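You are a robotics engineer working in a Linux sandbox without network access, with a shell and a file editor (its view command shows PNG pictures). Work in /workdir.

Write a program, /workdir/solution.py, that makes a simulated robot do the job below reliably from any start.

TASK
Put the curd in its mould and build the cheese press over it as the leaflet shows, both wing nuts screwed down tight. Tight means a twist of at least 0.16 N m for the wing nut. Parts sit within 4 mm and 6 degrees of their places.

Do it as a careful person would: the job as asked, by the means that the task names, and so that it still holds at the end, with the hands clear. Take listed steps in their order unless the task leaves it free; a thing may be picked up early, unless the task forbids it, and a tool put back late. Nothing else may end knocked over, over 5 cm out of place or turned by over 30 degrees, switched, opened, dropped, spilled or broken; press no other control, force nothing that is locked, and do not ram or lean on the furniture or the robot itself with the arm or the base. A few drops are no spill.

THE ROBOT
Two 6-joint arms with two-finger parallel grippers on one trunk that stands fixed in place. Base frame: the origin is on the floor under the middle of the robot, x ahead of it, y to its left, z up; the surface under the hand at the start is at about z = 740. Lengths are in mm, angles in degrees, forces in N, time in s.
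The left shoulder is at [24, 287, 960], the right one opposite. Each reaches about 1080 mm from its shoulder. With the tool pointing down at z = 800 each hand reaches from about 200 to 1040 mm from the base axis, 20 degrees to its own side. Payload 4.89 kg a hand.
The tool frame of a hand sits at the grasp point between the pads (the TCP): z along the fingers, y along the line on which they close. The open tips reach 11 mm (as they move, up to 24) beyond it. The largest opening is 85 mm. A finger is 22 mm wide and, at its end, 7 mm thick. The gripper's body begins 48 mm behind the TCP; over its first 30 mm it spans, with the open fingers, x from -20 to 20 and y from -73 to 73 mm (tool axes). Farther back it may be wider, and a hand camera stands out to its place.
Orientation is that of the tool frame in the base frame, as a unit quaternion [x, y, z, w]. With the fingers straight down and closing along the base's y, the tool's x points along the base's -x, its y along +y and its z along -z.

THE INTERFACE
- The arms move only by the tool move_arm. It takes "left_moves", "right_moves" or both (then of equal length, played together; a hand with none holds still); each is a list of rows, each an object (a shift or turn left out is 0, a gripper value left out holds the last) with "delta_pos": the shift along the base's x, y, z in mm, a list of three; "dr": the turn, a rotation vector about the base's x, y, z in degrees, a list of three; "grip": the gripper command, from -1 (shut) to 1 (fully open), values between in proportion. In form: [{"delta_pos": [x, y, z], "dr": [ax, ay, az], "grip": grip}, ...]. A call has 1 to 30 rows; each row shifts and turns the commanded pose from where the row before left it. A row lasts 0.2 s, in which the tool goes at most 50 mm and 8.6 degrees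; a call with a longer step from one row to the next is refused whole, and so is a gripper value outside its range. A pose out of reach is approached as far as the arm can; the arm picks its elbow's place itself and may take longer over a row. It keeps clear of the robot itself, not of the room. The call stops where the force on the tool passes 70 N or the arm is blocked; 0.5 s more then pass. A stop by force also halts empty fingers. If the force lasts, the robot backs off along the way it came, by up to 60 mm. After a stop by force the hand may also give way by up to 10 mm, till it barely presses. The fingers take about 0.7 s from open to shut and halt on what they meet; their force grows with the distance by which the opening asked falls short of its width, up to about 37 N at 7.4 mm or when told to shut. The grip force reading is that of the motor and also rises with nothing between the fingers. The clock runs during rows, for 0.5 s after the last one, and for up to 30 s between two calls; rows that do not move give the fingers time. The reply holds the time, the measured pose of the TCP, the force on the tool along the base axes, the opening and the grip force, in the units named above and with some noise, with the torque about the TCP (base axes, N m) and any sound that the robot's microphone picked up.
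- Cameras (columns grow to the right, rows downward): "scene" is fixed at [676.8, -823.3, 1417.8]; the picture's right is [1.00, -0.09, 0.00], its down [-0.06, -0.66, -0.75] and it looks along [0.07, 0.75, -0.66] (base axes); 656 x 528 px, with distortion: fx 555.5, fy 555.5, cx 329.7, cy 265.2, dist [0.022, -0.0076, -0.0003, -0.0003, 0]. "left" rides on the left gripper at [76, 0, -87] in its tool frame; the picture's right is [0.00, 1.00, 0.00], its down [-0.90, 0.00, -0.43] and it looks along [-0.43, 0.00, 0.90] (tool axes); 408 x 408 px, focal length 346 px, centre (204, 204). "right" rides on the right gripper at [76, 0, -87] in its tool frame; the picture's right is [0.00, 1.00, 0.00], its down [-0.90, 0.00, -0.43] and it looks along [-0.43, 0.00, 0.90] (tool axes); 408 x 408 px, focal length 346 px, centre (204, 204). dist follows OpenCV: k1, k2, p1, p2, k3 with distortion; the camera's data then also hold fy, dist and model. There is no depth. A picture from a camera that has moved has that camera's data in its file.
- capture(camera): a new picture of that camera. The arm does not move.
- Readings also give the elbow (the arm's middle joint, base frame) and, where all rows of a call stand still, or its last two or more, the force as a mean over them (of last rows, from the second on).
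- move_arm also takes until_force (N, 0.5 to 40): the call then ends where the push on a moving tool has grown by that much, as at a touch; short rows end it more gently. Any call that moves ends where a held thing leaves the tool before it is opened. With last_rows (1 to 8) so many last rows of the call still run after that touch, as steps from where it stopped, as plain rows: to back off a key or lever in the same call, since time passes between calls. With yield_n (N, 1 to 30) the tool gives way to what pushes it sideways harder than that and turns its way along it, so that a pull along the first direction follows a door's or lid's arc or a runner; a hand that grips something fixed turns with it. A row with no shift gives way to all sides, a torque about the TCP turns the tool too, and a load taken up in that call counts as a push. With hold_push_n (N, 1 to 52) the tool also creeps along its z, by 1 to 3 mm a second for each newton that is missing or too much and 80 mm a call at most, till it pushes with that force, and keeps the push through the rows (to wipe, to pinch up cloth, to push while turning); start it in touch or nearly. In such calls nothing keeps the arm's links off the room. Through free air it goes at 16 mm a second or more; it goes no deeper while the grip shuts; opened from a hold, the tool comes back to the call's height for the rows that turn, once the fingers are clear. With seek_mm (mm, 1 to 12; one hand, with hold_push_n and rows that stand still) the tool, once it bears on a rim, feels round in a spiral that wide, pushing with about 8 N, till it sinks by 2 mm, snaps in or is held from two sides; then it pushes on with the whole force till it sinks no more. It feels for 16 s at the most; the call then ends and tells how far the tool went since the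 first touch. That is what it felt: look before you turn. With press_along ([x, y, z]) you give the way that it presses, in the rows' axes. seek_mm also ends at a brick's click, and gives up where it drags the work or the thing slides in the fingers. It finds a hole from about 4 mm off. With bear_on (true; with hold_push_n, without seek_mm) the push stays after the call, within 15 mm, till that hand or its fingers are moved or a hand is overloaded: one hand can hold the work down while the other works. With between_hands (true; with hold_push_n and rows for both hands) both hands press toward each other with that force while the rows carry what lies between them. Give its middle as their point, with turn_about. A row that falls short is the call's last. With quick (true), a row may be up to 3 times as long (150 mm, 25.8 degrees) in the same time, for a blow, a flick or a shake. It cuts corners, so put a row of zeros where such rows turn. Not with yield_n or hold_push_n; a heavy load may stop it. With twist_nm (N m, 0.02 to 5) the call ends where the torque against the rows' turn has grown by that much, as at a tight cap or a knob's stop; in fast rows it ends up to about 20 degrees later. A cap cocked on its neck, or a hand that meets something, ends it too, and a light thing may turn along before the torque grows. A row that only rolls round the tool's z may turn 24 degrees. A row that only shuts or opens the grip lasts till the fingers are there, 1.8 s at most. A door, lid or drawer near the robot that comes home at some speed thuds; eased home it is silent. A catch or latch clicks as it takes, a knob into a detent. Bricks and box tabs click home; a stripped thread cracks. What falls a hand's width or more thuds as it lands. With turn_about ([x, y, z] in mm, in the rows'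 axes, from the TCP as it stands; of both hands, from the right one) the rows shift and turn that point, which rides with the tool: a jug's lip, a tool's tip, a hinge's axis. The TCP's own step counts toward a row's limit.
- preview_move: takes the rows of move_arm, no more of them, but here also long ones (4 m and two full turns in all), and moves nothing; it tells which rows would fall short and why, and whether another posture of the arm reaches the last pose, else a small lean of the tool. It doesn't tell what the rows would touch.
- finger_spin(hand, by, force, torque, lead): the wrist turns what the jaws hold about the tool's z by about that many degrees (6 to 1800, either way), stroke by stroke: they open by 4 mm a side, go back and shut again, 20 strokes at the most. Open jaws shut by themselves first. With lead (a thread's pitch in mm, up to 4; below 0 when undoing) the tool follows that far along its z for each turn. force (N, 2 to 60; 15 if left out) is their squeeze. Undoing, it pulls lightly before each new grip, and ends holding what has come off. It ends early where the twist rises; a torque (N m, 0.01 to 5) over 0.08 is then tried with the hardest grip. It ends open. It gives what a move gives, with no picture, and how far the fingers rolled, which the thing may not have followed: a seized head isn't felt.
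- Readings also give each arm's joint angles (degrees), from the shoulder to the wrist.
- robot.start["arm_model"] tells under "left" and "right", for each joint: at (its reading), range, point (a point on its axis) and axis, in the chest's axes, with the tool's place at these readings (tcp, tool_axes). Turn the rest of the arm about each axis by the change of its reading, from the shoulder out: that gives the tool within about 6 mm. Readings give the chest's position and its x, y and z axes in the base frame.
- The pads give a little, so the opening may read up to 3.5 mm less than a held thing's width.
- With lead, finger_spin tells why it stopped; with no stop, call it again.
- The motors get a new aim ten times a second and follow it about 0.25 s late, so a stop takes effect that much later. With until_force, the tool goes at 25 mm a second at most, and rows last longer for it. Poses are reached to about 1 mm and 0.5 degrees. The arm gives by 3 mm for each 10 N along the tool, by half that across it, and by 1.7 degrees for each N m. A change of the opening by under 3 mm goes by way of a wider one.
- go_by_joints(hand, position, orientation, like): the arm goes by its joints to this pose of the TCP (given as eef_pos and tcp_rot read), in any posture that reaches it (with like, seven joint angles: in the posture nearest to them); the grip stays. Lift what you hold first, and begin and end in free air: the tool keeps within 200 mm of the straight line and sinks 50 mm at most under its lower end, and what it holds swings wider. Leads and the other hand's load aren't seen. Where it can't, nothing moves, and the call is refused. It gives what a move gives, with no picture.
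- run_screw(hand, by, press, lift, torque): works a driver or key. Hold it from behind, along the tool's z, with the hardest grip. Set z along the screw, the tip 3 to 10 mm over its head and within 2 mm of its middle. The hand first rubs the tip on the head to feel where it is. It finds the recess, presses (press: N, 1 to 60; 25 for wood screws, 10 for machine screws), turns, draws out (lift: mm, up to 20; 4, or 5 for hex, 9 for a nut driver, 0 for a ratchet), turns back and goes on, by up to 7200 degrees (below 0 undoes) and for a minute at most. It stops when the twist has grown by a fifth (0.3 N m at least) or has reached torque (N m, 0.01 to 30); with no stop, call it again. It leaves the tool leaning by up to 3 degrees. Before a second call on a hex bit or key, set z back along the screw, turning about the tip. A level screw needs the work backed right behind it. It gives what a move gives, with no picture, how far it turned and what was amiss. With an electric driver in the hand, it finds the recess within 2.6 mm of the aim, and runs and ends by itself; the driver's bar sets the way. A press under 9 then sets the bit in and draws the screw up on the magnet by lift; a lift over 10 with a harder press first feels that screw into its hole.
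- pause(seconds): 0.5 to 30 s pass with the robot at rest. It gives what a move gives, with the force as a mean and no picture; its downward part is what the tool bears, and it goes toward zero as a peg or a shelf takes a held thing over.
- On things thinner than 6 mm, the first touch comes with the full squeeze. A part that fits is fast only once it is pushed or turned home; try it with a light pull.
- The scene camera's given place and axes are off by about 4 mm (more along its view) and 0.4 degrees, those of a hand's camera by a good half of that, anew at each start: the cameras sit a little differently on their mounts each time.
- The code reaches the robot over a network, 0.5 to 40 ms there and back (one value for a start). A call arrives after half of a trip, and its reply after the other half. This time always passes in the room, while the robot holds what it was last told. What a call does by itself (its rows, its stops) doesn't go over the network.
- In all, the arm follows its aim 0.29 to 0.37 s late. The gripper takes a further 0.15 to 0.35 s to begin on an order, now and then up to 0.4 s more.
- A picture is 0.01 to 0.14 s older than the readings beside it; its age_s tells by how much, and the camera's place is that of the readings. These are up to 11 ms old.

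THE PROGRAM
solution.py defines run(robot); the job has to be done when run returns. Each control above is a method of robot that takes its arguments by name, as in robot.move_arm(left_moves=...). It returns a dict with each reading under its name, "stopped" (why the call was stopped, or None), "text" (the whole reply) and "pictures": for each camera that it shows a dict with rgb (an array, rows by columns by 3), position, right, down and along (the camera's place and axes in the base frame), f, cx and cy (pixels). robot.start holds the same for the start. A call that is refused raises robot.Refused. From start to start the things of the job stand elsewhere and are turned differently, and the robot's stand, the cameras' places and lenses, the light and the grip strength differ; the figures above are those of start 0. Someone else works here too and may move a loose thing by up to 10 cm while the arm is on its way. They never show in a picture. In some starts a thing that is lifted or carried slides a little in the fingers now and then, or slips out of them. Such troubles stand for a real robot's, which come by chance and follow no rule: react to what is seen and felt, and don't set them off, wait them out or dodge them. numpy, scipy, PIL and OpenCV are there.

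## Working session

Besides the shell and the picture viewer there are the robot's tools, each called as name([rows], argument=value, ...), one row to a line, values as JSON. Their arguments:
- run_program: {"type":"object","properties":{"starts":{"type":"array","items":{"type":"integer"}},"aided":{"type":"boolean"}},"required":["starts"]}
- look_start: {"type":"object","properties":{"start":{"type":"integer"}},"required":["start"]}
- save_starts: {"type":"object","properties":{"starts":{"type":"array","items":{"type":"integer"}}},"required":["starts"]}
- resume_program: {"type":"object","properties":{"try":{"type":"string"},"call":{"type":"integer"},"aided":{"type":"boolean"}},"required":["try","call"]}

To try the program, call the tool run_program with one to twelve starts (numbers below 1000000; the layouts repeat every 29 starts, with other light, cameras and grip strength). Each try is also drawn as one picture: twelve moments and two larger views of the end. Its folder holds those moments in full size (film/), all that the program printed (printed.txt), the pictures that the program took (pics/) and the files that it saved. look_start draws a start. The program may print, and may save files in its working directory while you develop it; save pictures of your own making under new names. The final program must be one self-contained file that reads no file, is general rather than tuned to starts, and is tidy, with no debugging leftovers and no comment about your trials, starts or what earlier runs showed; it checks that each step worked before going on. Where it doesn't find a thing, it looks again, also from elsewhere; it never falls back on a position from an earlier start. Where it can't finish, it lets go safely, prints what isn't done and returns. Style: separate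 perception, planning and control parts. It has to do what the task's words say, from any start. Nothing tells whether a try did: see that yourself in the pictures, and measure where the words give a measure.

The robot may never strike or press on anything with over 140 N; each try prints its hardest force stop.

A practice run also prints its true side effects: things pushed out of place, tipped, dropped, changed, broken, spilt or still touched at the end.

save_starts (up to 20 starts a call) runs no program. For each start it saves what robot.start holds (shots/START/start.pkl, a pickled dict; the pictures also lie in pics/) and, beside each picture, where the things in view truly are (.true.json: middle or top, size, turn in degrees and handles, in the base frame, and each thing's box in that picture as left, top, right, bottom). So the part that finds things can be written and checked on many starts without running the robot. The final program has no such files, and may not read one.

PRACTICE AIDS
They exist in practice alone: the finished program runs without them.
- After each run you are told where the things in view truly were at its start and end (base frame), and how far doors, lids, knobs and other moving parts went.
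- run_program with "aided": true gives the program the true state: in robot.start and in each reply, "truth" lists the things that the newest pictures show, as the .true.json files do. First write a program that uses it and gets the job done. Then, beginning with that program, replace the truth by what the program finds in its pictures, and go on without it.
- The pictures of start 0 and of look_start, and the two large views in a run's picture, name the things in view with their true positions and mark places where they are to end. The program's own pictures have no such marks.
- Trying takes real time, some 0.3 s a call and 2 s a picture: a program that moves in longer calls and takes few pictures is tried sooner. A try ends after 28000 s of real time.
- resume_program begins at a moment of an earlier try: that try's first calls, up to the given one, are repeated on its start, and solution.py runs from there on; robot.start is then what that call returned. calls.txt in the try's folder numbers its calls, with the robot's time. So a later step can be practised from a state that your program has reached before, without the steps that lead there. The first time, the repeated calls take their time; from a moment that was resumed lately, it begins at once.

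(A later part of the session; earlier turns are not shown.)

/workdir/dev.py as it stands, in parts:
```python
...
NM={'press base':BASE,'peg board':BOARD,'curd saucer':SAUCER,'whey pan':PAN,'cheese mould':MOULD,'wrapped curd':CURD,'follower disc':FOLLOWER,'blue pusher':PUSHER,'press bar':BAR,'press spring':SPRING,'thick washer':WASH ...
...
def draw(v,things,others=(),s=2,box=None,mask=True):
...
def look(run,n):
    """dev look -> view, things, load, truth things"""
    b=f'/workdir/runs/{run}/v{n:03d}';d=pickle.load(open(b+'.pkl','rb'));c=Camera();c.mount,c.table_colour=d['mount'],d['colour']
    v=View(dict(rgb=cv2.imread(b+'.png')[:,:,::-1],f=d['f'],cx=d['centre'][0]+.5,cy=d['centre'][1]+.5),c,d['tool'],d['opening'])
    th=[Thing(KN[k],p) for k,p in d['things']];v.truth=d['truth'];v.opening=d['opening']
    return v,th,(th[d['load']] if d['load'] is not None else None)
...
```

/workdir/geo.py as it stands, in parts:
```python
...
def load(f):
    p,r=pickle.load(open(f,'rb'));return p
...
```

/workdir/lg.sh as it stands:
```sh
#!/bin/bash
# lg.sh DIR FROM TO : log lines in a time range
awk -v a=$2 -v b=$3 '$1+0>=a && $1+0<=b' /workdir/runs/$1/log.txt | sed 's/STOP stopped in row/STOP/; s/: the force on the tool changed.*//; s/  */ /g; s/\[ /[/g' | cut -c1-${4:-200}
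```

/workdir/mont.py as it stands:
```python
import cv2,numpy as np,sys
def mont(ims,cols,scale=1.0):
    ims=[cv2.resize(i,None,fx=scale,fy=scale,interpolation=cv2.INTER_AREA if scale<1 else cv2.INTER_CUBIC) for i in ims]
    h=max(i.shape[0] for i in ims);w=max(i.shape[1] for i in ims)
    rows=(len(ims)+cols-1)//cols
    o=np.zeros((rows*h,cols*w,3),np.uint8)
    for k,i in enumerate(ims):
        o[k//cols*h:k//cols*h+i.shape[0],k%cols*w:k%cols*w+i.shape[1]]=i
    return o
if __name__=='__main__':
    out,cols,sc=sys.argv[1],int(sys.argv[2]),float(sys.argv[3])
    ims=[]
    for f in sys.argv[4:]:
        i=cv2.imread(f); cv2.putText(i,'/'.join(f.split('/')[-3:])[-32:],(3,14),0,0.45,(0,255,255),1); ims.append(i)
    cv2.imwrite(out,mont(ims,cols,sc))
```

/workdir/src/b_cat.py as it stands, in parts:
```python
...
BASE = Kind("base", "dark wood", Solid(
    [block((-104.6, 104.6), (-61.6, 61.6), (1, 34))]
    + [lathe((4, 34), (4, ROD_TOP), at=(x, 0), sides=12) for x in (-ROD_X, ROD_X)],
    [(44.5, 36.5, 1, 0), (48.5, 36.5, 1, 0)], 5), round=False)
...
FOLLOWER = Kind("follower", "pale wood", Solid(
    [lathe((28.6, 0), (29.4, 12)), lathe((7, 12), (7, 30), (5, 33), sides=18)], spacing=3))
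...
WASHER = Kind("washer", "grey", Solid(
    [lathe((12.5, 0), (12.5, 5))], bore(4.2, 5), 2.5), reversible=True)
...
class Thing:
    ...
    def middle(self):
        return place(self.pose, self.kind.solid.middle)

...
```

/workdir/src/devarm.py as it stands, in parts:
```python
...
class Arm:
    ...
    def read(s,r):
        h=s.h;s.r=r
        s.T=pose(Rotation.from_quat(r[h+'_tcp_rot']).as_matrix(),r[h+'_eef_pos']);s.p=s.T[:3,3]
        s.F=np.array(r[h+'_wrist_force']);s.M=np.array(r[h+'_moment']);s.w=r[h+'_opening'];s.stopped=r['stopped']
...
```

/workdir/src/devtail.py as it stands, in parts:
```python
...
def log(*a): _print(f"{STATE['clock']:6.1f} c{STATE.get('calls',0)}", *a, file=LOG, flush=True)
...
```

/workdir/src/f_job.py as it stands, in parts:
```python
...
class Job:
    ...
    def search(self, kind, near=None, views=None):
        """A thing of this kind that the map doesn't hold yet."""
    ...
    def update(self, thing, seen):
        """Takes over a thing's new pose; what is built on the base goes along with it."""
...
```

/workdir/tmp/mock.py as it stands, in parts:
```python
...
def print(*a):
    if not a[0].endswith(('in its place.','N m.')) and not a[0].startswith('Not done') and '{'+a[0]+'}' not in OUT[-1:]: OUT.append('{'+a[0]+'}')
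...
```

```bash
cd /workdir; awk '/> start_nut/{f=1} f' runs/017_start22/log.txt | sed 's/STOP stopped in row/STOP/; s/: the force on the tool changed.*//; s/: the torque grew.*//; s/  */ /g; s/\[ /[/g' | grep -v "a0.0 -> " | cut -c1-170 | head -64
```

```text
 957.5 c541 > start_nut wing nut
 958.6 c542 r n3 d[0. 0. -8.2] a0.0 {'until_force': 3.0} -> [645. -14. 984.1] F[0. 0.7 0.6] M[-0.02, 0.02, 0.01] w15.9 g30.8 STOP 3 (right hand)
 962.1 c544 r n6 d[0. 0. 0.] a90.0 {'hold_push_n': 4} -> [644.6 -13.7 984.3] F[-0.3 -0.5 4.7] M[0.02, -0.04, 0.02] w15.9 g30.5 
 963.9 c545 r n6 d[0. 0. 0.] a90.0 {'hold_push_n': 4} -> [645. -13.7 984.3] F[1.3 -0.5 3.5] M[-0.03, -0.05, -0.01] w15.9 g30.6 
 965.8 c546 r n6 d[0. 0. 0.] a90.0 {'hold_push_n': 4} -> [644.5 -13.5 984.3] F[1.4 1. 4.6] M[0.05, -0.03, 0.03] w15.9 g30.7 
 966.9 c547 r n2 d[0. 0. 4.] a0.0 {'until_force': 3.0} -> [644.9 -14.4 986.8] F[-0.5 0.6 -0.1] M[0.02, -0.01, 0.02] w15.9 g31.1 
 968.2 c548 r n3 d[0. 0. 9.] a0.0 {'until_force': 12.0} -> [643.5 -14.3 995.8] F[0. -0.6 -1.2] M[0.0, -0.01, -0.01] w15.9 g30.8 
 968.2 c548 > put_on wing nut
 975.1 c549 r n30 d[0.8 0.2 20. ] a125.4 -> [644.5 -13.2 1015.6] F[-0.6 -0.6 -0.4] M[0.05, 0.01, 0.02] w15.9 g30.4 
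 981.7 c550 r n30 d[0.9 0.3 0. ] a134.4 -> [645. -14. 1014.8] F[-0.1 -0.8 -1.9] M[-0.03, -0.01, 0.0] w15.9 g30.7 
 983.8 c553 look v110 [644.9 -14.1 1004.8] F[-1.1 -0.3 -0.3] M[0.01, -0.02, -0.01]
 983.8 c553 refit_held 0.1s wing nut q0.88 [646.7 -14.5 993.9] z982.9 tilt0.1 yaw167.6 | err[3.7 -0.5 2.9] foot979.0 tilt3 yaw168.0
 983.8 c553 refit 0.0s base q0.83 [723.4 -17.9 850. ] z740.0 tilt0.0 yaw-2.8 | err[0.4 0.1 -0. ] foot740.0 tilt0 yaw-3.0
 985.9 c554 r n6 d[-0.2 0.3 -20.9] a0.4 {'until_force': 3.0} -> [644.5 -12.7 984.2] F[-1. -0.5 0.6] M[0.01, -0.01, 0.01] w15.9 g30.5 
 986.7 c555 r n1 d[0.1 -0.8 -0.2] a0.3 -> [644.8 -13.7 984.3] F[0.4 1.1 2.4] M[0.04, -0.02, 0.01] w15.9 g30.8 
 986.7 c555 > start_nut wing nut
 987.8 c556 r n3 d[0. 0. -8.4] a0.0 {'until_force': 3.0} -> [644.8 -14. 984.3] F[0.7 0.1 1.3] M[-0.03, 0.02, 0.01] w15.9 g30.8 STOP 3 (right hand)
 991.2 c558 r n6 d[0. 0. 0.] a90.0 {'hold_push_n': 4} -> [644.5 -14.1 984.3] F[-1.4 0.3 4.5] M[-0.01, -0.05, 0.0] w15.9 g30.6 
 993.1 c559 r n6 d[0. 0. 0.] a90.0 {'hold_push_n': 4} -> [644.4 -14. 984.4] F[1.2 0.8 3.5] M[0.02, -0.01, 0.03] w15.9 g30.7 
 995.0 c560 r n6 d[0. 0. 0.] a90.0 {'hold_push_n': 4} -> [644.8 -14.2 984.4] F[-0.1 0. 3.8] M[0.03, 0.0, 0.02] w15.9 g31.1 
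 996.0 c561 r n2 d[0. 0. 4.] a0.0 {'until_force': 3.0} -> [644. -14.4 986.4] F[0.1 -0.3 -0.4] M[0.02, 0.02, 0.04] w15.9 g30.7 
 997.3 c562 r n3 d[0. 0. 9.2] a0.0 {'until_force': 12.0} -> [643.9 -15.3 995.2] F[-0.2 -0.2 -0.2] M[-0.02, -0.03, 0.01] w15.9 g30.9 
 997.3 c562 > put_on wing nut
1004.2 c563 r n30 d[0.4 0.7 20. ] a125.9 -> [644.2 -14.5 1016. ] F[0. -0.4 -0.7] M[-0.04, -0.02, -0.01] w15.9 g30.7 
1010.9 c564 r n30 d[0.4 0.8 0. ] a134.9 -> [644.7 -14.7 1014.8] F[0.4 0.2 0.3] M[-0.01, 0.0, 0.02] w15.9 g30.4 
1012.4 c565 r n4 d[0. 0.1 -10.3] a9.0 -> [643.6 -14.5 1005.1] F[-0.5 -0.5 -0.6] M[-0.04, 0.02, 0.0] w15.9 g31.9 
1013.4 c567 look v111 [643.7 -14.5 1005.3] F[-0.5 0.5 -0.5] M[0.02, 0.0, 0.0]
1013.4 c567 refit_held 0.1s wing nut q0.86 [645.4 -15. 994.4] z983.4 tilt0.3 yaw167.2 | err[3.4 -1. 3.4] foot979.0 tilt4 yaw167.0
1013.4 c567 refit 0.0s base q0.87 [723.6 -18. 850. ] z740.0 tilt0.0 yaw-2.7 | err[0.6 -0. -0. ] foot740.0 tilt0 yaw-3.0
1015.7 c568 r n6 d[1.3 0.5 -21.4] a0.4 {'until_force': 3.0} -> [645.2 -14.3 984.3] F[0. -0.5 0.3] M[0.0, -0.01, 0.0] w15.9 g30.6 STOP 6 (right hand)
1018.5 c570 r n3 d[0. 0. 11.6] a0.0 {'until_force': 12.0} -> [645.2 -14.2 995.8] F[-0.5 -0.7 0.6] M[-0.03, -0.02, -0.02] w15.9 g30.3 
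1018.5 c570 > put_on wing nut
1020.2 c571 r n5 d[-0.2 0.2 9.1] a0.3 -> [644.9 -13.1 1005.4] F[0. -0.5 -1.1] M[0.0, 0.0, -0.02] w15.9 g31.6 
1021.2 c573 look v112 [644.9 -13.1 1005.5] F[0.9 0.1 0. ] M[0.01, -0.01, 0.04]
1021.2 c573 refit_held 0.1s wing nut q0.88 [646.7 -13.5 994.6] z983.6 tilt0.3 yaw167.5 | err[2.7 -0.5 2.6] foot979.0 tilt3 yaw168.0
1021.2 c573 refit 0.0s base q0.84 [723.7 -18.1 850. ] z740.0 tilt0.0 yaw-2.7 | err[0.7 -0.1 -0. ] foot740.0 tilt0 yaw-3.0
1023.2 c574 r n6 d[0.1 -0.9 -21.6] a0.3 {'until_force': 3.0} -> [646.6 -14.7 983.9] F[1.1 2.4 -1. ] M[-0.01, -0.06, -0.01] w15.9 g30.8 
1024.1 c575 r n1 d[-1.1 0.5 -0. ] a0.3 -> [646.4 -14.2 983.9] F[6.4 -1.2 -0.5] M[-0.01, -0.11, 0.03] w15.9 g30.5 
1025.0 c576 r n1 d[-1. 0.1 -0. ] a0.3 -> [645. -14.3 984.1] F[6.1 1. -0.1] M[0.07, -0.17, 0.0] w15.9 g30.8 
1025.9 c577 r n1 d[0. 0.2 -0.2] a0.2 -> [644.6 -14. 983.6] F[3.5 1.2 -0.8] M[0.03, -0.09, -0.02] w15.9 g30.8 
1026.7 c578 r n1 d[0.3 -0. 0.2] a0.2 -> [644.6 -14. 983.6] F[4.4 1.5 -0.6] M[0.02, -0.1, 0.01] w15.9 g30.6 
1027.6 c579 r n1 d[0.3 -0. 0.2] a0.2 -> [644.5 -14. 983.6] F[3.4 1.2 -0.5] M[0.03, -0.09, 0.0] w15.9 g30.5 
1028.5 c580 r n1 d[0.4 -0. 0.2] a0.2 -> [644.6 -14. 983.6] F[0.4 0.1 -0.6] M[-0.01, -0.03, -0.02] w15.9 g30.5 
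1029.4 c581 r n1 d[0.3 -0. 0.2] a0.1 -> [644.8 -14.1 983.4] F[0.4 0.2 0.1] M[-0.01, -0.06, 0.01] w15.9 g30.8 
1029.4 c581 > start_nut wing nut
1030.4 c582 r n2 d[0. 0. -7.5] a0.0 {'until_force': 3.0} -> [644.4 -14.2 982.5] F[-0.2 -0.9 0.4] M[-0.01, 0.03, -0.02] w15.9 g30.9 STOP 2 (right hand)
1033.8 c584 r n6 d[0. 0. 0.] a90.0 {'hold_push_n': 4} -> [644.2 -14.3 981.8] F[-1.8 0.4 3.5] M[0.01, -0.28, 0.02] w16.5 g31.0 
1035.7 c585 r n6 d[0. 0. 0.] a90.0 {'hold_push_n': 4} -> [644.5 -14.7 981.2] F[0. 0.6 3.2] M[0.07, 0.04, 0.05] w15.8 g31.1 
1037.5 c586 r n6 d[0. 0. 0.] a90.0 {'hold_push_n': 4} -> [644.2 -14.6 980.6] F[-0.9 -3.2 1.9] M[-0.02, -0.23, 0.05] w15.8 g30.6 
1038.8 c587 r n2 d[0. 0. 4.] a0.0 {'until_force': 3.0} -> [644.1 -14.1 980.6] F[-1. 1.8 -1.3] M[-0.02, -0.22, -0.02] w15.8 g30.9 STOP 2 (right hand)
1041.2 c589 r n1 d[0.1 -0.5 0. ] a0.4 -> [644.1 -14.2 980.6] F[-0.4 -0.1 0.1] M[0.0, -0.21, 0.05] w15.8 g30.7 
1041.2 c589 > screw wing nut 
1045.0 c591 r n8 d[0.4 -0.2 5.2] a180.0 -> [644.6 -15.2 986.3] F[-1. -0.3 -0.4] M[0.02, 0.01, -0.02] w53.7 g0.0 
1048.9 c593 r n8 d[-0. 0. -0.6] a180.0 {'twist_nm': 0.24} -> [644.6 -14.1 985.8] F[0.1 3.7 0.5] M[0.06, -0.2, 0.02] w14.8 g30.8 
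1052.7 c595 r n8 d[-0. 0. -0.7] a180.0 -> [644.9 -13.9 985. ] F[-0.6 -0.7 0. ] M[-0.04, 0.0, -0.02] w54.0 g0.1 
1056.7 c597 r n8 d[-0. 0. -0.6] a180.0 {'twist_nm': 0.24} -> [644.4 -14.5 984.1] F[-4.1 -0.6 2.5] M[0.01, -0.09, 0.06] w14.9 g31.2 
1060.8 c599 r n8 d[0. -0. 0.5] a180.0 -> [644.3 -15. 984.9] F[-0.1 0.6 1.2] M[0.03, 0.01, -0.01] w53.8 g0.0 
1064.8 c601 r n8 d[-0. 0. -0.6] a180.0 {'twist_nm': 0.24} -> [644.4 -13.9 984.1] F[-4.3 -1.3 0.7] M[0.13, -0.06, 0.05] w14.7 g30.5 
1069.0 c603 r n8 d[-0. 0. -0.] a180.0 -> [644.7 -14.6 983.9] F[-0.2 -0.7 -0.3] M[-0.01, -0.03, -0.04] w53.9 g0.1 
1073.2 c605 r n8 d[-0. 0. -0.6] a180.0 {'twist_nm': 0.24} -> [644.4 -14.2 983.6] F[-3.9 -0.8 2.3] M[-0.01, -0.03, 0.06] w14.8 g30.4 
1077.4 c607 r n8 d[-0. 0. -0.1] a180.0 -> [644.4 -14.2 983.1] F[0.1 -0.4 0.2] M[0.0, -0.01, 0.01] w54.0 g0.1 
1081.4 c609 r n8 d[-0. 0. -0.6] a180.0 {'twist_nm': 0.24} -> [644.4 -14.6 982.4] F[-1.2 0. -0.2] M[0.03, -0.23, 0.02] w15.3 g31.0 
1085.2 c611 r n8 d[0. -0. 0.4] a180.0 -> [644.8 -14.8 983.6] F[0.8 0.2 1.1] M[-0.02, -0.01, -0.02] w54.0 g0.1 
1089.4 c613 r n8 d[-0. 0. -0.6] a180.0 {'twist_nm': 0.24} -> [644.6 -14.4 982.9] F[-1. 2.8 0.4] M[0.12, -0.11, 0.02] w14.7 g31.0 
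```

```bash
cd /workdir && f(){ sed 's/STOP stopped in row/STOP/; s/: the force on the tool changed.*//; s/: the torque grew.*//; s/  */ /g; s/\[ /[/g; s/{.twist_nm.: 0.24}/TW/' | grep -v "a0.0 -> \|a180.0 -> " | cut -c1-150; }; ./lg.sh 017_start22 1090 1200 | f | head -30; echo; awk '/> screw/{n++} n>=2' runs/017_start54/log.txt | f | head -75
```

```text
1097.2 c617 r n8 d[-0. 0. -0.6] a180.0 TW -> [644.6 -14.3 981.1] F[-1. -0.8 0.9] M[-0.01, -0.25, 0.07] w15.2 g30.8 
1104.8 c621 r n8 d[-0. 0. -0.6] a180.0 TW -> [644.4 -14.8 981.1] F[-1.9 -1.8 1.9] M[0.04, -0.19, 0.07] w14.6 g30.9 
1112.7 c625 r n8 d[-0. 0. -0.6] a180.0 TW -> [644.5 -14.5 979.8] F[-0.9 -1.3 0.2] M[0.12, -0.16, 0.04] w15.2 g31.1 
1120.2 c629 r n8 d[-0.1 0. -0.6] a180.0 TW -> [644.7 -15. 981. ] F[0. -0.1 2.9] M[0.07, -0.13, 0.05] w14.6 g30.3 
1127.5 c633 r n8 d[-0.1 0. -0.6] a180.0 TW -> [646.2 -14.9 979.5] F[4.9 1.5 -0.2] M[-0.18, -0.13, -0.27] w15.3 g30.8 STOP 7 (right hand)
1127.5 c633 > bear_on 
1129.6 c635 r n2 d[0. 0. 0.] a2.0 -> [646.1 -14.8 979.5] F[1.5 -1.8 -0.2] M[-0.02, -0.07, 0.01] w15.3 g30.8 
1131.7 c637 r n2 d[0. 0. 0.] a2.0 -> [645.8 -14.7 979.5] F[3. 1.4 -0.6] M[0.04, -0.03, 0.09] w14.9 g30.5 
1133.8 c639 r n2 d[0. 0. 0.] a2.0 -> [645.7 -14.7 979.5] F[3.5 1.7 3.3] M[0.07, 0.01, 0.13] w14.9 g31.2 
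1135.9 c641 r n2 d[0. 0. 0.] a2.0 -> [645.6 -14.6 979.6] F[3.2 1.5 -0.1] M[0.03, -0.01, 0.31] w14.9 g31.0 
1136.9 c642 ## A wing nut holds against 0.27 N m.
1139.9 c644 ## The wing nut is in its place.
1139.9 c644 > fill wing nut
1139.9 c644 > lay_out wing nut
1139.9 c644 > pinch wing nut w42/61 lean0
1146.2 c645 r n23 d[27.7 -334.7 -217.4] a140.3 -> [674.8 -353.1 806.9] F[-0.1 0.6 -0.1] M[-0.02, 0.02, 0.04] w61.1 g0.1 
1147.2 c647 look v113 [674.7 -353. 806.7] F[0.2 -0.2 0.8] M[0.01, 0.0, 0.0]
1147.2 c647 refit 0.0s wing nut q0.83 [675.2 -345.7 748.1] z748.2 tilt90.8 yaw-171.7 | err[0.2 0.3 0.1] foot734.0 tilt90 yaw8.0
1148.2 c648 r n1 d[1.2 -0.3 0.7] a0.9 -> [675.8 -353. 807.9] F[0.1 -0.2 0.9] M[-0.01, -0.03, -0.02] w61.1 g0.1 
1151.2 c649 r n12 d[0.4 0.2 -45.2] a0.7 {'until_force': 5} -> [676.9 -352.6 762.2] F[0.4 0.2 -0.2] M[-0.03, -0.02, -0.02] w61.1 g0.0 
1152.2 c651 look v114 [676.9 -352.6 762.3] F[0.2 -0.5 -0.7] M[-0.01, 0.02, -0.02]
1152.2 c651 refit 0.0s wing nut q0.80 [675.2 -345.6 747.7] z748.1 tilt92.0 yaw-171.0 | err[0.2 0.4 -0.3] foot734.0 tilt90 yaw8.0
1153.2 c652 r n1 d[-0.4 -0.3 -0.1] a0.9 -> [675.9 -352.3 762.3] F[-0.8 0.3 0.5] M[-0.01, 0.0, 0.03] w61.1 g0.1 
1154.1 c653 r n1 d[0.3 -0.5 -0.1] a0.2 -> [676.2 -353.7 762.5] F[0.8 0.3 -0.6] M[0.01, -0.01, -0.01] w61.1 g0.1 
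1155.0 c654 r n1 d[0.1 0.5 -0.3] a0.2 -> [675.9 -352.6 761.4] F[0.3 -0.3 0.9] M[-0.05, 0.0, 0.0] w61.1 g0.0 
1155.8 c655 r n1 d[0.3 -0.3 0.5] a0.2 -> [676.7 -353.5 762. ] F[0. -0.2 0.1] M[-0.04, 0.02, -0.01] w61.1 g0.1 
1159.5 c657 r n4 d[0. 0. 15.] a0.0 {'until_force': 12.0} -> [676.7 -352.4 777.1] F[-0.5 0.5 -0.6] M[-0.03, 0.03, -0.03] w41.0 g30.8 
1159.5 c657 > set_down 
1164.2 c658 r n20 d[4.2 -44.1 20.3] a84.4 -> [682.1 -396.5 797. ] F[-0.1 0.2 -1.1] M[0.01, -0.04, 0.0] w41.0 g30.6 
1165.2 c660 look v115 [682. -396.6 797. ] F[-0.1 0. 0.4] M[-0.04, -0.02, 0.02]

1207.0 c679 > screw wing nut 
1215.1 c683 l n8 d[-0. 0. -0.6] a180.0 TW -> [740.3 109. 984. ] F[-3.7 0.2 1.3] M[-0.08, 0.06, 0.05] w16.1 g39.9 
1223.0 c687 l n8 d[-0. 0. -0.6] a180.0 TW -> [740.8 108.8 982.6] F[-4. 1.3 0.5] M[-0.03, -0.03, 0.04] w16.0 g39.8 
1230.7 c691 l n8 d[-0. 0. -0.6] a180.0 TW -> [741.5 109.9 983. ] F[-3.1 2.9 -0.3] M[-0.05, 0.01, 0.02] w16.1 g39.4 
1238.8 c695 l n8 d[-0. 0. -0.6] a180.0 TW -> [741.8 110.3 981.7] F[0.6 5.3 0.2] M[0.09, -0.17, 0.01] w15.6 g39.8 
1247.1 c699 l n8 d[0. 0. -0.6] a180.0 TW -> [741.8 109.9 980.8] F[-2.5 4.3 1.9] M[0.03, -0.07, 0.05] w16.2 g40.1 
1255.3 c703 l n8 d[0. 0. -0.6] a180.0 TW -> [741.3 109.6 980.9] F[-3.5 2.8 0.6] M[0.0, -0.08, 0.01] w14.8 g40.4 
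1263.4 c707 l n8 d[0. 0. -0.6] a180.0 TW -> [742.6 110.7 979.8] F[2.5 3.5 -0.5] M[-0.05, -0.24, 0.02] w14.8 g40.2 
1271.3 c711 l n8 d[0. 0. -0.6] a180.0 TW -> [741.8 110.6 979.4] F[0. 6.2 1.7] M[-0.01, -0.05, 0.03] w14.6 g39.7 
1279.5 c715 l n8 d[0. 0. -0.6] a180.0 TW -> [741.4 110.5 978.3] F[2.7 2.5 0.1] M[-0.07, -0.11, 0.03] w15.2 g39.3 
1287.2 c719 l n8 d[0. 0. -0.6] a180.0 TW -> [741.7 110.4 978.1] F[-3. 2.3 0.7] M[-0.07, -0.1, 0.08] w14.5 g39.6 
1294.4 c723 l n8 d[0. 0. -0.6] a180.0 TW -> [741.1 108.8 977.5] F[-1.3 -2.8 -0.8] M[-0.09, 0.18, -0.07] w15.2 g39.6 STOP 7 (left hand)
1294.4 c723 > bear_on 
1296.5 c725 l n2 d[0. 0. 0.] a2.0 -> [740.9 109.1 977.5] F[-1.4 -4.2 -0.3] M[-0.16, 0.11, 0.06] w15.2 g39.6 
1298.6 c727 l n2 d[0. 0. 0.] a2.0 -> [740.8 109.2 977.5] F[1.2 -6.1 0.2] M[-0.15, 0.14, 0.11] w15.2 g39.8 
1300.7 c729 l n2 d[0. 0. 0.] a2.0 -> [741.2 109.8 977.5] F[-3.7 -3.4 0.1] M[-0.08, 0.11, 0.06] w15.2 g40.1 
1302.8 c731 l n2 d[0. 0. 0.] a2.0 -> [741.1 109.8 977.5] F[-2.9 -4. 0. ] M[-0.14, 0.14, 0.15] w15.2 g40.0 
1304.8 c733 l n2 d[0. 0. 0.] a2.0 -> [741.2 109.9 977.5] F[-3.4 -3.6 -0.7] M[-0.05, 0.07, 0.14] w15.2 g40.0 
1306.9 c735 l n2 d[0. 0. 0.] a2.0 -> [741.2 109.9 977.5] F[-0.5 -2. -0.9] M[-0.13, 0.1, 0.18] w15.2 g40.1 
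1313.3 c739 l n19 d[0. 0. -0.6] a180.0 TW -> [742.2 111.2 977.3] F[1.5 1.6 0.4] M[0.05, 0.03, -0.3] w15.0 g39.6 STOP 3 (left hand)
1313.3 c739 > bear_on 
1315.4 c741 l n2 d[0. 0. 0.] a2.0 -> [742.2 111. 977.2] F[1.2 -0.5 0.2] M[0.01, 0.02, 0.12] w14.8 g40.4 
1317.5 c743 l n2 d[0. 0. 0.] a2.0 -> [742.2 110.8 977.3] F[0. -0.2 -0.4] M[0.04, 0.01, 0.27] w14.8 g39.7 
1318.5 c744 ## A wing nut holds against 0.25 N m.
1321.5 c746 ## The wing nut is in its place.
1321.5 c746 > tighten
1326.4 c747 l n21 d[-291.3 368.4 48.4] a82.3 -> [449.7 477.1 1070.1] F[0.3 -0.2 -0.8] M[0.01, 0.0, 0.01] w53.9 g0.0 
1332.3 c748 r n24 d[350.8 445.7 -45. ] a28.9 -> [799.7 -32.7 1021.1] F[0.3 -0.1 -0.2] M[0.01, 0.01, 0.03] w53.9 g0.1 
1333.3 c750 look v119 [799.7 -32.9 1021.3] F[0.6 0. 0.7] M[-0.01, -0.02, 0.03]
1333.3 c750 refit 0.1s base q0.11 [770.2 37.9 850. ] z740.0 tilt0.0 yaw113.0 | err[34.2 5.9 -0. ] foot740.0 tilt0 yaw85.0
1333.3 c750 ## The base is no longer where it was.
1333.3 c750 > search base 
1338.9 c751 r n24 d[-349.7 -447.1 48.7] a28.9 -> [448.9 -480.5 1071. ] F[-0.4 0.5 0.3] M[0.0, -0.02, 0.03] w53.9 g0.1 
1344.5 c752 l n22 d[318.8 -369.1 -40.1] a88.4 -> [770.8 110.1 1030.2] F[-0.1 -0.8 0.1] M[0.05, 0.01, 0.01] w84.7 g0.1 
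1345.6 c754 look v120 [770.8 110. 1030.3] F[-0.1 -0.3 -0.2] M[0.01, -0.01, 0.03]
1348.7 c755 l n12 d[-61.9 -38.8 -0.3] a60.1 -> [707.3 69.6 1030.7] F[-0.1 0.4 0.2] M[-0.01, 0.01, 0.01] w84.7 g0.1 
1349.7 c757 look v121 [707.3 69.6 1030.7] F[0. 0.7 -0.1] M[0.0, 0.01, 0.0]
1352.8 c758 l n12 d[3.8 -68.4 -0.7] a60.0 -> [711.9 0.7 1029.6] F[-0.2 -0.4 0.3] M[0.03, -0.01, 0.01] w84.7 g0.0 
1353.8 c760 look v122 [711.8 0.7 1029.6] F[0.1 0.6 -0.9] M[-0.04, -0.01, -0.03]
1353.8 c760 > inspect base
1359.8 c761 l n24 d[-261.8 479.3 40.4] a31.8 -> [446.9 478.7 1069.8] F[1.2 -1.2 0.4] M[-0.03, 0.0, -0.02] w84.7 g0.0 
1364.9 c762 r n19 d[242.4 234.7 -25. ] a119.8 -> [693.9 -247.3 1044.2] F[-0.4 -0.7 -0.7] M[0.04, -0.02, 0.0] w84.6 g0.1 
1365.9 c764 look v123 [693.9 -247.5 1044.4] F[-0.3 -0.4 0.1] M[-0.02, 0.01, 0.02]
1370.5 c765 r n19 d[-90.6 52.5 1.6] a119.7 -> [604. -193.4 1048.1] F[-0.3 0.6 0.6] M[-0.01, 0.0, -0.02] w84.6 g0.0 
1371.5 c767 look v124 [604.1 -193.5 1048.1] F[0.7 -0.1 0.4] M[0.0, -0.01, 0.01]
1376.2 c768 r n20 d[87.2 49.3 -2.1] a120.3 -> [692. -145. 1044.9] F[0.2 0.4 -0.2] M[-0.03, 0.01, 0.05] w84.6 g0.1 
1377.2 c770 look v125 [691.8 -145. 1044.9] F[-0.7 -0.2 0.3] M[0.0, -0.03, -0.02]
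1377.2 c770 recognise 0.2s base q0.08 [647.2 -199.4 850. ] z740.0 tilt0.0 yaw89.4 | err[-88.8 -231.4 0. ] foot740.0 tilt0 yaw85.0
1377.2 c770 > inspect base
1382.3 c771 r n21 d[-241.8 -335. 25.1] a120.1 -> [450.7 -480. 1069.4] F[-0.8 0. 0. ] M[0.02, 0.03, 0.0] w84.6 g0.1 
1387.4 c772 l n22 d[335. -408. -23.8] a140.0 -> [783.8 70. 1045.8] F[-0.1 0.1 0.4] M[-0.01, 0.03, -0.01] w84.7 g0.1 
1388.5 c774 look v126 [783.8 70.3 1045.6] F[-0.1 0.3 0. ] M[0.01, -0.01, 0.02]
1393.2 c775 l n20 d[-101.9 -17.2 0.4] a120.0 -> [681.2 52.7 1045.1] F[-0.4 0.2 -0.5] M[-0.01, 0.02, -0.02] w84.7 g0.0 
1394.2 c777 look v127 [681.3 52.7 1045.1] F[-0.5 -0.6 0. ] M[0.0, 0.02, -0.01]
1398.9 c778 l n20 d[65.9 -77.5 0.9] a120.0 -> [747.6 -24.2 1047.7] F[0. -0.4 -0.5] M[0.03, 0.0, -0.02] w84.7 g0.0 
1399.9 c780 look v128 [747.6 -24.1 1047.7] F[0.7 -0.2 -0.9] M[-0.01, -0.02, 0.04]
1399.9 c780 recognise 0.2s base q0.59 [735.5 32. 850. ] z740.0 tilt0.0 yaw85.1 | err[-0.5 0. 0. ] foot740.0 tilt0 yaw85.0
1399.9 c780 > tighten
1404.8 c781 l n17 d[-19.8 -21.3 -25.6] a98.1 -> [728.9 -43.5 1021.9] F[-0.1 -0.1 -0.4] M[-0.05, 0.02, 0.01] w54.1 g0.0 
1405.8 c783 look v129 [728.9 -43.4 1021.9] F[0.2 0.8 1. ] M[0.01, 0.0, 0.02]
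1405.8 c783 refit 0.1s base q0.77 [734.6 31.4 850. ] z740.0 tilt0.0 yaw85.0 | err[-1.4 -0.6 0. ] foot740.0 tilt0 yaw85.0
1406.8 c784 l n1 d[-1.5 -1.9 0.1] a0.3 -> [727. -46.2 1021.9] F[-0.9 0.2 0. ] M[0.01, 0.02, -0.01] w54.1 g0.1 
1409.9 c785 l n12 d[0.7 -0.4 -44.8] a0.4 {'until_force': 5} -> [728.1 -47.8 977.3] F[0. 0.2 0.8] M[0.04, 0.02, -0.01] w54.1 g0.0 
1411.5 c786 > screw wing nut 
1416.0 c787 l n19 d[0. -0. -0.6] a180.0 TW -> [728.8 -46.1 977.1] F[3.2 0.7 0. ] M[0.01, -0.15, 0.09] w15.1 g40.1 
1425.9 c791 l n19 d[0. -0. -0.6] a180.0 TW -> [728.7 -45.9 976.3] F[2.6 1.4 0.6] M[0.01, -0.03, 0.03] w14.7 g39.4 
1432.5 c795 l n19 d[0. -0. -0.6] a180.0 TW -> [728. -45.9 976.3] F[1.4 -0.2 -0.4] M[-0.01, -0.01, -0.3] w14.8 g39.7 STOP 4 (left hand)
1432.5 c795 > bear_on 
1434.6 c797 l n2 d[0. 0. 0.] a2.0 -> [728. -45.9 976.4] F[0.1 0.7 -0.1] M[0.03, -0.01, 0.14] w14.8 g39.5 
1436.7 c799 l n2 d[0. 0. 0.] a2.0 -> [727.8 -45.7 976.4] F[-0.3 -0.5 -0.3] M[0.04, -0.03, 0.23] w14.8 g39.5 
1438.8 c801 l n2 d[0. 0. 0.] a2.0 -> [727.8 -45.8 976.4] F[0.7 0.2 0.9] M[-0.02, -0.05, 0.29] w15.2 g39.9 
1439.8 c802 ## A wing nut holds against 0.23 N m.
1446.6 c805 l n15 d[13.8 153.9 2.8] a87.6 -> [741.2 107.4 1024.2] F[0. 0. 0.3] M[-0.03, 0.04, 0.02] w53.8 g0.1 
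1447.7 c807 look v130 [741.2 107.4 1024.3] F[0.5 0. 0.9] M[-0.02, 0.01, 0.0]
1447.7 c807 refit 0.0s base q0.90 [734.9 31. 850. ] z740.0 tilt0.0 yaw85.5 | err[-0.1 -0. 0. ] foot740.0 tilt0 yaw85.0
```

```bash
cd /workdir && grep -h -o "\[.*\(thud\|crack\|click\|sound\).*\]$" runs/017*/log.txt | sed 's/.*\[\x27//' | sort | uniq -c | head; cat > tmp/rel.py <<'EOF'
import pickle,glob,sys,numpy as np
S={'whey pan':'pan','cheese mould':'mou','wrapped curd':'cur','follower disc':'fol','blue pusher':'pus','press bar':'bar'}
for r in sys.argv[1:]:
    last=None;print(r)
    for f in sorted(glob.glob(f'/workdir/runs/{r}/v*.pkl')):
        T=pickle.load(open(f,'rb'))['truth'];b=[u for u in T if u['name']=='press base']
        if not b: continue
        b=b[0];a=np.radians(b['yaw']);R=np.array([[np.cos(a),np.sin(a)],[-np.sin(a),np.cos(a)]]);o={}
        for u in T:
            d=R@(np.array(u['centre'][:2])-b['centre'][:2])
            if u['name'] in S and np.hypot(*d)<9: o[S[u['name']]+(str(int(u['centre'][2]>920)) if u['name']=='press bar' else '')]=(*d.round(1),u['tilt'])
        o['base']=(*b['centre'][:2],b['yaw'])
        last=last or {}
        ch={k:v for k,v in o.items() if k not in last or np.abs(np.subtract(v,last[k])).max()>1.45}
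        if ch: print('  ',f[-8:-4],' '.join(f"{k}({v[0]:.0f},{v[1]:.0f},{v[2]:.0f})" for k,v in ch.items()))
        last.update(ch)
EOF
python3 tmp/rel.py 017_start54 017_start22 017_start4
```

```text
017_start54
   v001 base(777,60,114)
   v029 pan(-0,2,0)
   v030 pan(1,-0,0)
   v040 mou(2,0,0)
   v044 cur(3,1,0)
   v048 fol(2,3,0)
   v055 pus(3,4,0)
   v056 fol(2,1,0) pus(2,1,0)
   v059 bar1(-2,-0,1)
   v060 bar0(0,0,0)
   v071 bar1(4,0,0)
   v072 bar1(1,-0,0)
   v100 base(770,38,113)
   v119 pan(-1,2,0) mou(1,5,0) cur(0,6,0) fol(2,5,0) pus(1,4,0) base(736,32,85)
017_start22
   v001 base(723,-17,-2)
   v043 pan(3,-1,0)
   v044 pan(-1,-0,0)
   v050 mou(0,0,1)
   v054 cur(0,0,0)
   v058 fol(1,-1,0)
   v065 pus(3,-2,0)
   v069 bar1(-2,1,0)
   v070 bar0(0,0,0)
   v094 pus(1,-1,0)
   v097 bar1(1,0,1)
   v113 mou(2,-3,0) cur(1,-4,0) fol(2,-4,0) pus(3,-3,0) bar1(-1,-1,0) base(720,-33,-14)
017_start4
   v001 base(728,45,-86)
   v029 pan(-1,1,0)
   v033 mou(1,2,1)
   v034 mou(-0,-1,0)
   v037 cur(1,-1,1)
   v038 mou(-3,0,0) cur(-3,1,0)
   v041 fol(1,-1,0)
   v044 mou(-1,-1,0) cur(-1,0,0)
   v050 pus(-1,-1,1)
   v051 pus(1,-1,0)
   v054 bar1(0,0,0)
   v055 bar0(-1,1,0)
   v091 base(760,42,-111)
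```

```bash
cd /workdir && cat > f.sh <<'EOF'
#!/bin/bash
sed 's/STOP stopped in row/STOP/; s/: the force on the tool changed.*//; s/: the torque grew.*//; s/  */ /g; s/\[ /[/g; s/{.twist_nm.: \([0-9.]*\)}/TW/; s/{.until_force.: \([0-9.]*\)}/UF\1/; s/ (left hand)\| (right hand)//; s/ a0.0 / /; s/refit\(_held\)\? [0-9.]*s/refit\1/' | cut -c1-${1:-160}
EOF
chmod +x f.sh; awk '/> fill pan/{f=1} f' runs/017_start9/log.txt | ./f.sh | grep -v "^[^>]* n1 d\[-\?[01]\.[0-9] .* a0\.[1-9]" | grep -v "look v\| n[123][0-9] d" | head -60
```

```text
 182.1 c86 > fill pan
 182.1 c86 > pinch pan w4/23 lean27
 192.0 c88 r n1 d[0. 0. 0.] -> [449.1 -480.3 1070. ] F[0.5 1.6 0.4] M[0.03, 0.03, 0.01] w85.3 g0.1 
 198.1 c91 refit pan q0.83 [633.8 336.5 750.2] z740.0 tilt0.0 yaw8.0 | err[-0.2 0.5 -0.8] foot740.0 tilt0 yaw-88.0
 203.0 c95 refit pan q0.79 [633.8 336.6 750.2] z740.0 tilt0.0 yaw8.0 | err[-0.2 0.6 -0.8] foot740.0 tilt0 yaw-88.0
 205.4 c97 l n1 d[0. 0. 0.] -> [612.5 386.3 770.8] F[0.7 -0.4 -0.4] M[0.02, 0.03, -0.02] w4.9 g24.6 
 206.9 c98 l n4 d[0. 0. 15.] UF12.0 -> [612.6 387. 784.7] F[-0.2 -0.2 -1.4] M[0.05, 0.05, -0.01] w4.9 g24.6 
 206.9 c98 > put_on pan
 213.4 c101 refit_held pan q0.72 [688.9 84.2 813.5] z803.3 tilt0.1 yaw-6.9 | err[-0.1 -0.8 -0.5] foot803.0 tilt0 yaw-118.0
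 213.4 c101 refit base q0.34 [688. 84.5 850. ] z740.0 tilt0.0 yaw172.7 | err[-1. -0.5 0. ] foot740.0 tilt0 yaw-7.0
 213.4 c101 ## The base is no longer where it was.
 216.6 c103 l n7 d[0. 0. 25.] UF12.0 -> [695.8 138.3 858.1] F[-1.4 0.4 -1.4] M[0.01, -0.02, 0.0] w4.9 g24.2 
 216.6 c103 > set_down 
 223.9 c106 refit_held pan q0.74 [655.3 399.2 779.6] z769.4 tilt0.2 yaw13.1 | err[0.3 0.2 -1.4] foot770.0 tilt0 yaw-98.0
 227.3 c108 l n8 d[0. 0. -30.] UF3.0 -> [643.5 453.3 770.6] F[0.4 0.3 0. ] M[0.08, 0.0, -0.01] w4.9 g25.0 STOP 8
 230.2 c110 l n1 d[0. 0. 0.] -> [643.5 453.3 770.6] F[-0.5 0.2 -0.6] M[0.02, -0.01, -0.02] w22.8 g0.0 
 231.7 c111 l n4 d[-4.5 19.7 40.2] -> [638.1 472.9 810.3] F[0.3 0.2 -0.4] M[-0.03, 0.02, 0.02] w22.8 g0.1 
 231.7 c111 > inspect pan
 249.4 c120 recognise 1.2s pan q0.89 [655.7 400.2 769.5] z779.8 tilt178.7 yaw66.6 | err[-0.3 0.2 18.5] foot740.0 tilt0 yaw-98.0
 249.4 c120 > search base 
 272.0 c130 > inspect base
 290.7 c139 recognise 0.2s base q0.82 [688.5 84.8 850. ] z740.0 tilt0.0 yaw172.8 | err[-0.5 -0.2 -0. ] foot740.0 tilt0 yaw-7.0
 290.7 c139 > fill pan
 290.7 c139 > lay_out pan
 290.7 c139 > pinch pan w4/23 lean45
 311.9 c144 refit pan q0.67 [656. 400.2 769.7] z780.0 tilt176.9 yaw66.6 | err[0. 0.2 18.7] foot740.0 tilt0 yaw-98.0
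 316.9 c148 refit pan q0.59 [656.5 399.1 770.1] z780.3 tilt177.9 yaw66.6 | err[0.5 -0.9 19.1] foot740.0 tilt0 yaw-98.0
 319.0 c150 r n1 d[0. 0. 0.] -> [630.8 435.5 777.1] F[1. 1.9 7.8] M[-0.12, -0.08, 0.03] w8.8 g27.1 
 320.3 c151 r n4 d[0. 0. 15.] UF12.0 -> [630.6 434.6 783.7] F[-1. 0.6 1. ] M[0.02, 0.0, 0.01] w0.0 g19.7 STOP 4: the held thing left the tool; the commanded pos
 321.8 c152 ## The pan has slipped from the fingers.
 324.3 c154 r n1 d[0. 0. 0.] -> [630.9 434.4 783.6] F[0.3 0.5 0.2] M[-0.04, 0.02, 0.0] w22.8 g0.0 
 325.7 c155 r n4 d[-20.5 -24.5 31.7] -> [610.3 409.9 814. ] F[-0.5 0.7 -0.6] M[-0.02, 0.01, -0.02] w22.8 g0.0 
 325.7 c155 > search pan 
 349.4 c166 > inspect pan
 367.3 c175 recognise 1.2s pan q0.84 [650.4 402.2 768.9] z779.1 tilt179.1 yaw-68.3 | err[-0.6 0.2 17.9] foot740.0 tilt0 yaw-103.0
 367.3 c175 > fill pan
 367.3 c175 > lay_out pan
 367.3 c175 > pinch pan w4/23 lean46
 377.4 c178 refit pan q0.83 [650.3 402.1 769. ] z779.2 tilt179.6 yaw-68.3 | err[-0.7 0.1 18. ] foot740.0 tilt0 yaw-103.0
 382.3 c182 refit pan q0.61 [650.3 402.3 769. ] z779.3 tilt179.4 yaw-68.3 | err[0.3 -0.7 18. ] foot740.0 tilt0 yaw-102.0
 383.8 c183 l n1 d[0. 0. 0.] -> [633.1 443.1 777.1] F[-1.9 0.4 10.3] M[-0.1, 0.03, -0.04] w8.6 g27.0 
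 385.4 c184 l n4 d[0. 0. 15.] UF12.0 -> [633.2 443.3 786.2] F[0.4 -0.8 0.5] M[0.01, 0.03, -0.02] w0.0 g20.8 STOP 4: the held thing left the tool; the commanded 
 386.9 c185 ## The pan has slipped from the fingers.
 389.1 c187 l n1 d[0. 0. 0.] -> [633.2 443.3 786.2] F[0.3 1.3 -0.1] M[0.02, -0.01, 0.01] w22.6 g0.1 
 390.6 c188 l n4 d[32.2 5.1 31. ] -> [664. 447.7 815.6] F[-0.4 0.2 0.6] M[0.01, -0.01, 0.04] w22.6 g0.1 
 390.6 c188 > search pan 
 405.5 c197 > inspect pan
 424.4 c206 recognise 1.1s pan q0.89 [647.6 406.2 769.6] z779.9 tilt179.0 yaw-76.3 | err[0.6 0.2 18.6] foot740.0 tilt0 yaw-104.0
 424.4 c206 > fill pan
 424.4 c206 > lay_out pan
 424.4 c206 > pinch pan w4/23 lean46
 444.1 c211 refit pan q0.67 [647.9 406. 769.8] z780.1 tilt177.1 yaw-76.3 | err[0.9 0. 18.8] foot740.0 tilt0 yaw-104.0
 445.0 c212 r n1 d[-0. -0.7 0.2] -> [603.8 423.4 806.3] F[-0.3 -0.5 -0.6] M[-0.03, 0.03, 0.02] w22.8 g0.0 
 449.1 c215 refit pan q0.57 [648. 405.8 770.2] z780.4 tilt177.8 yaw-76.4 | err[1. -1.2 19.2] foot740.0 tilt0 yaw-105.0
 451.7 c218 r n1 d[0.1 -0.6 -1.3] -> [627.7 444.9 776.7] F[0. -0.1 -0.2] M[0.04, 0.01, 0.0] w22.8 g0.0 
 452.6 c219 r n1 d[0. -0.3 -1.3] a0.1 -> [627.8 444.8 776.7] F[-1.1 -0.7 0. ] M[-0.01, -0.02, 0.04] w22.8 g0.0 
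 453.4 c220 r n1 d[-0. -0.2 -1.3] a0.2 -> [627.9 444.1 774.7] F[-0.6 -0.3 0.1] M[-0.05, 0.01, 0.0] w22.8 g0.0 
 454.7 c221 r n1 d[0. 0. 0.] -> [627.7 445.2 778.4] F[-0.6 2.9 11.8] M[0.08, -0.09, 0.06] w7.0 g26.4 
 456.1 c222 r n4 d[0. 0. 15.] UF12.0 -> [628. 442.7 783.5] F[-0.2 -0.2 1.5] M[0.0, -0.03, -0.02] w0.0 g22.4 STOP 4: the held thing left the tool; the commanded 
 457.6 c223 ## The pan has slipped from the fingers.
```

```bash
cd /workdir && export OMP_NUM_THREADS=1 OPENBLAS_NUM_THREADS=1; grep -h "refit.* base" runs/017*/log.txt | awk '{print $6}' | sort | uniq -c | awk '{printf "%s:%s ",$2,$1}'; echo; for s in 9 20; do grep -B3 "base is no longer" runs/017_start$s/log.txt | head -4 | ./f.sh; done; grep -A12 "> check_seated follower" runs/017_start25/log.txt | grep -v " [lr] n" | ./f.sh; grep "recognise.*follower" runs/017_start25/log.txt | ./f.sh | head -3;  for d in runs/017*; do grep -A3 "> check_seated" $d/log.txt | grep refit | grep -v base | awk '{printf "%s:%s ",substr($5,1,3),$6}'; echo; done
```

```text
q0.05:1 q0.07:1 q0.09:1 q0.11:2 q0.34:1 q0.37:3 q0.45:1 q0.46:2 q0.47:1 q0.49:2 q0.50:1 q0.52:1 q0.54:2 q0.58:4 q0.59:2 q0.60:1 q0.64:1 q0.65:1 q0.66:2 q0.67:1 q0.69:2 q0.70:3 q0.71:4 q0.72:1 q0.73:3 q0.75:1 q0.76:5 q0.77:8 q0.78:3 q0.79:8 q0.80:2 q0.81:3 q0.82:11 q0.83:12 q0.84:3 q0.85:16 q0.86:11 q0.87:13 q0.88:7 q0.89:12 q0.90:12 q0.91:4 q0.92:2 
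 213.4 c101 look v029 [695.5 138.8 834.6] F[-0.1 0.2 -1.5] M[0.06, -0.02, 0.02]
 213.4 c101 refit_held pan q0.72 [688.9 84.2 813.5] z803.3 tilt0.1 yaw-6.9 | err[-0.1 -0.8 -0.5] foot803.0 tilt0 yaw-118.0
 213.4 c101 refit base q0.34 [688. 84.5 850. ] z740.0 tilt0.0 yaw172.7 | err[-1. -0.5 0. ] foot740.0 tilt0 yaw-7.0
 213.4 c101 ## The base is no longer where it was.
 219.5 c102 look v029 [656.5 -27.8 832.6] F[-0.2 0.5 -0.3] M[0.03, 0.04, -0.01]
 219.5 c102 refit_held pan q0.82 [636.9 -79. 812. ] z801.8 tilt0.7 yaw-21.9 | err[0.9 -1. -1. ] foot802.0 tilt0 yaw-119.0
 219.5 c102 refit base q0.37 [633.9 -77.9 850. ] z740.0 tilt0.0 yaw-2.2 | err[-1.1 -1.9 0. ] foot740.0 tilt0 yaw-2.0
 219.5 c102 ## The base is no longer where it was.
 469.4 c254 recognise 2.1s follower q0.37 [777.7 60.3 852.7] z836.2 tilt0.0 yaw54.5 | err[-0.3 0.3 0.7] foot836.0 tilt0 yaw-169.0
 508.8 c273 recognise 2.0s follower q0.18 [744.6 133.1 772.5] z756.0 tilt0.0 yaw64.9 | err[-33.4 73.1 -79.5] foot836.0 tilt0 yaw-169.0
 532.2 c282 recognise 2.0s follower q0.15 [813.2 60.3 760.9] z744.4 tilt0.0 yaw144.7 | err[35.2 0.3 -91.1] foot836.0 tilt0 yaw-169.0
pan:q0.79 mou:q0.70 fol:q0.43 pus:q0.88 bar:q0.90 spr:q0.69 spr:q0.66 bar:q0.90 was:q0.56 was:q0.60 
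pan:q0.66 mou:q0.62 fol:q0.48 pus:q0.84 bar:q0.91 spr:q0.77 spr:q0.74 bar:q0.89 was:q0.53 was:q0.65 
pan:q0.83 mou:q0.77 fol:q0.46 pus:q0.90 bar:q0.90 spr:q0.63 spr:q0.68 bar:q0.90 was:q0.52 was:q0.63 
pan:q0.81 mou:q0.74 fol:q0.31 
pan:q0.81 mou:q0.75 fol:q0.48 pus:q0.92 bar:q0.89 spr:q0.74 spr:q0.71 bar:q0.92 was:q0.75 was:q0.62 
pan:q0.80 mou:q0.71 fol:q0.39 pus:q0.88 bar:q0.93 spr:q0.70 spr:q0.74 bar:q0.93 was:q0.47 was:q0.68 
pan:q0.78 mou:q0.76 fol:q0.45 pus:q0.91 bar:q0.91 spr:q0.72 spr:q0.74 bar:q0.91 was:q0.83 was:q0.87 
```

```bash
cd /workdir && export OMP_NUM_THREADS=1 OPENBLAS_NUM_THREADS=1; cat >> dev.py <<'EOF'
import re
def looks_after(run,pat):
    """numbers of the first look after each log line matching pat"""
    out=[];arm=False
    for l in open(f'/workdir/runs/{run}/log.txt'):
        if re.search(pat,l): arm=True
        m=re.search(r'look v(\d+)',l)
        if m and arm: out.append(int(m.group(1)));arm=False
    return out
def true_thing(v,kind,near):
    u=[u for u in v.truth if NM.get(u['name']) is kind]
    return min(u,key=lambda u:np.linalg.norm(np.array(u['centre'])-near)) if u else None
EOF
cat > tmp/v1.py <<'EOF'
exec(open('dev.py').read())
ims=[]
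for r in ('017_start9','017_start20'):
    v,th,ld=look(r,29);ims.append(cv2.resize(draw(v,[t for t in th if t.kind is BASE],th,3),(612,612),interpolation=cv2.INTER_AREA))
for r in ('017_start25','017_start53'):
    n=looks_after(r,'> check_seated follower')[0];v,th,ld=look(r,n+1);v,_,_=look(r,n);t=[t for t in th if t.kind is FOLLOWER][0]
    ims.append(draw(v,[t],th,3,box=(t.middle,204)))
for r in ('017_start53','017_start24'):
    n=looks_after(r,'> check_seated washer')[0];v,th,ld=look(r,n+1);v,_,_=look(r,n);t=max([t for t in th if t.kind is WASHER],key=lambda t:t.middle[2])
    ims.append(draw(v,[t],th,4,box=(t.middle,153)))
cv2.imwrite('tmp/o.png',mont(ims,3,0.85))
EOF
python3 tmp/v1.py
```

```text
Traceback (most recent call last):
  File "/workdir/tmp/v1.py", line 6, in <module>
    n=looks_after(r,'> check_seated follower')[0];v,th,ld=look(r,n+1);v,_,_=look(r,n);t=[t for t in th if t.kind is FOLLOWER][0]
      ~~~~~~~~~~~~~~~~~~~~~~~~~~~~~~~~~~~~~~~~^^^
IndexError: list index out of range
```

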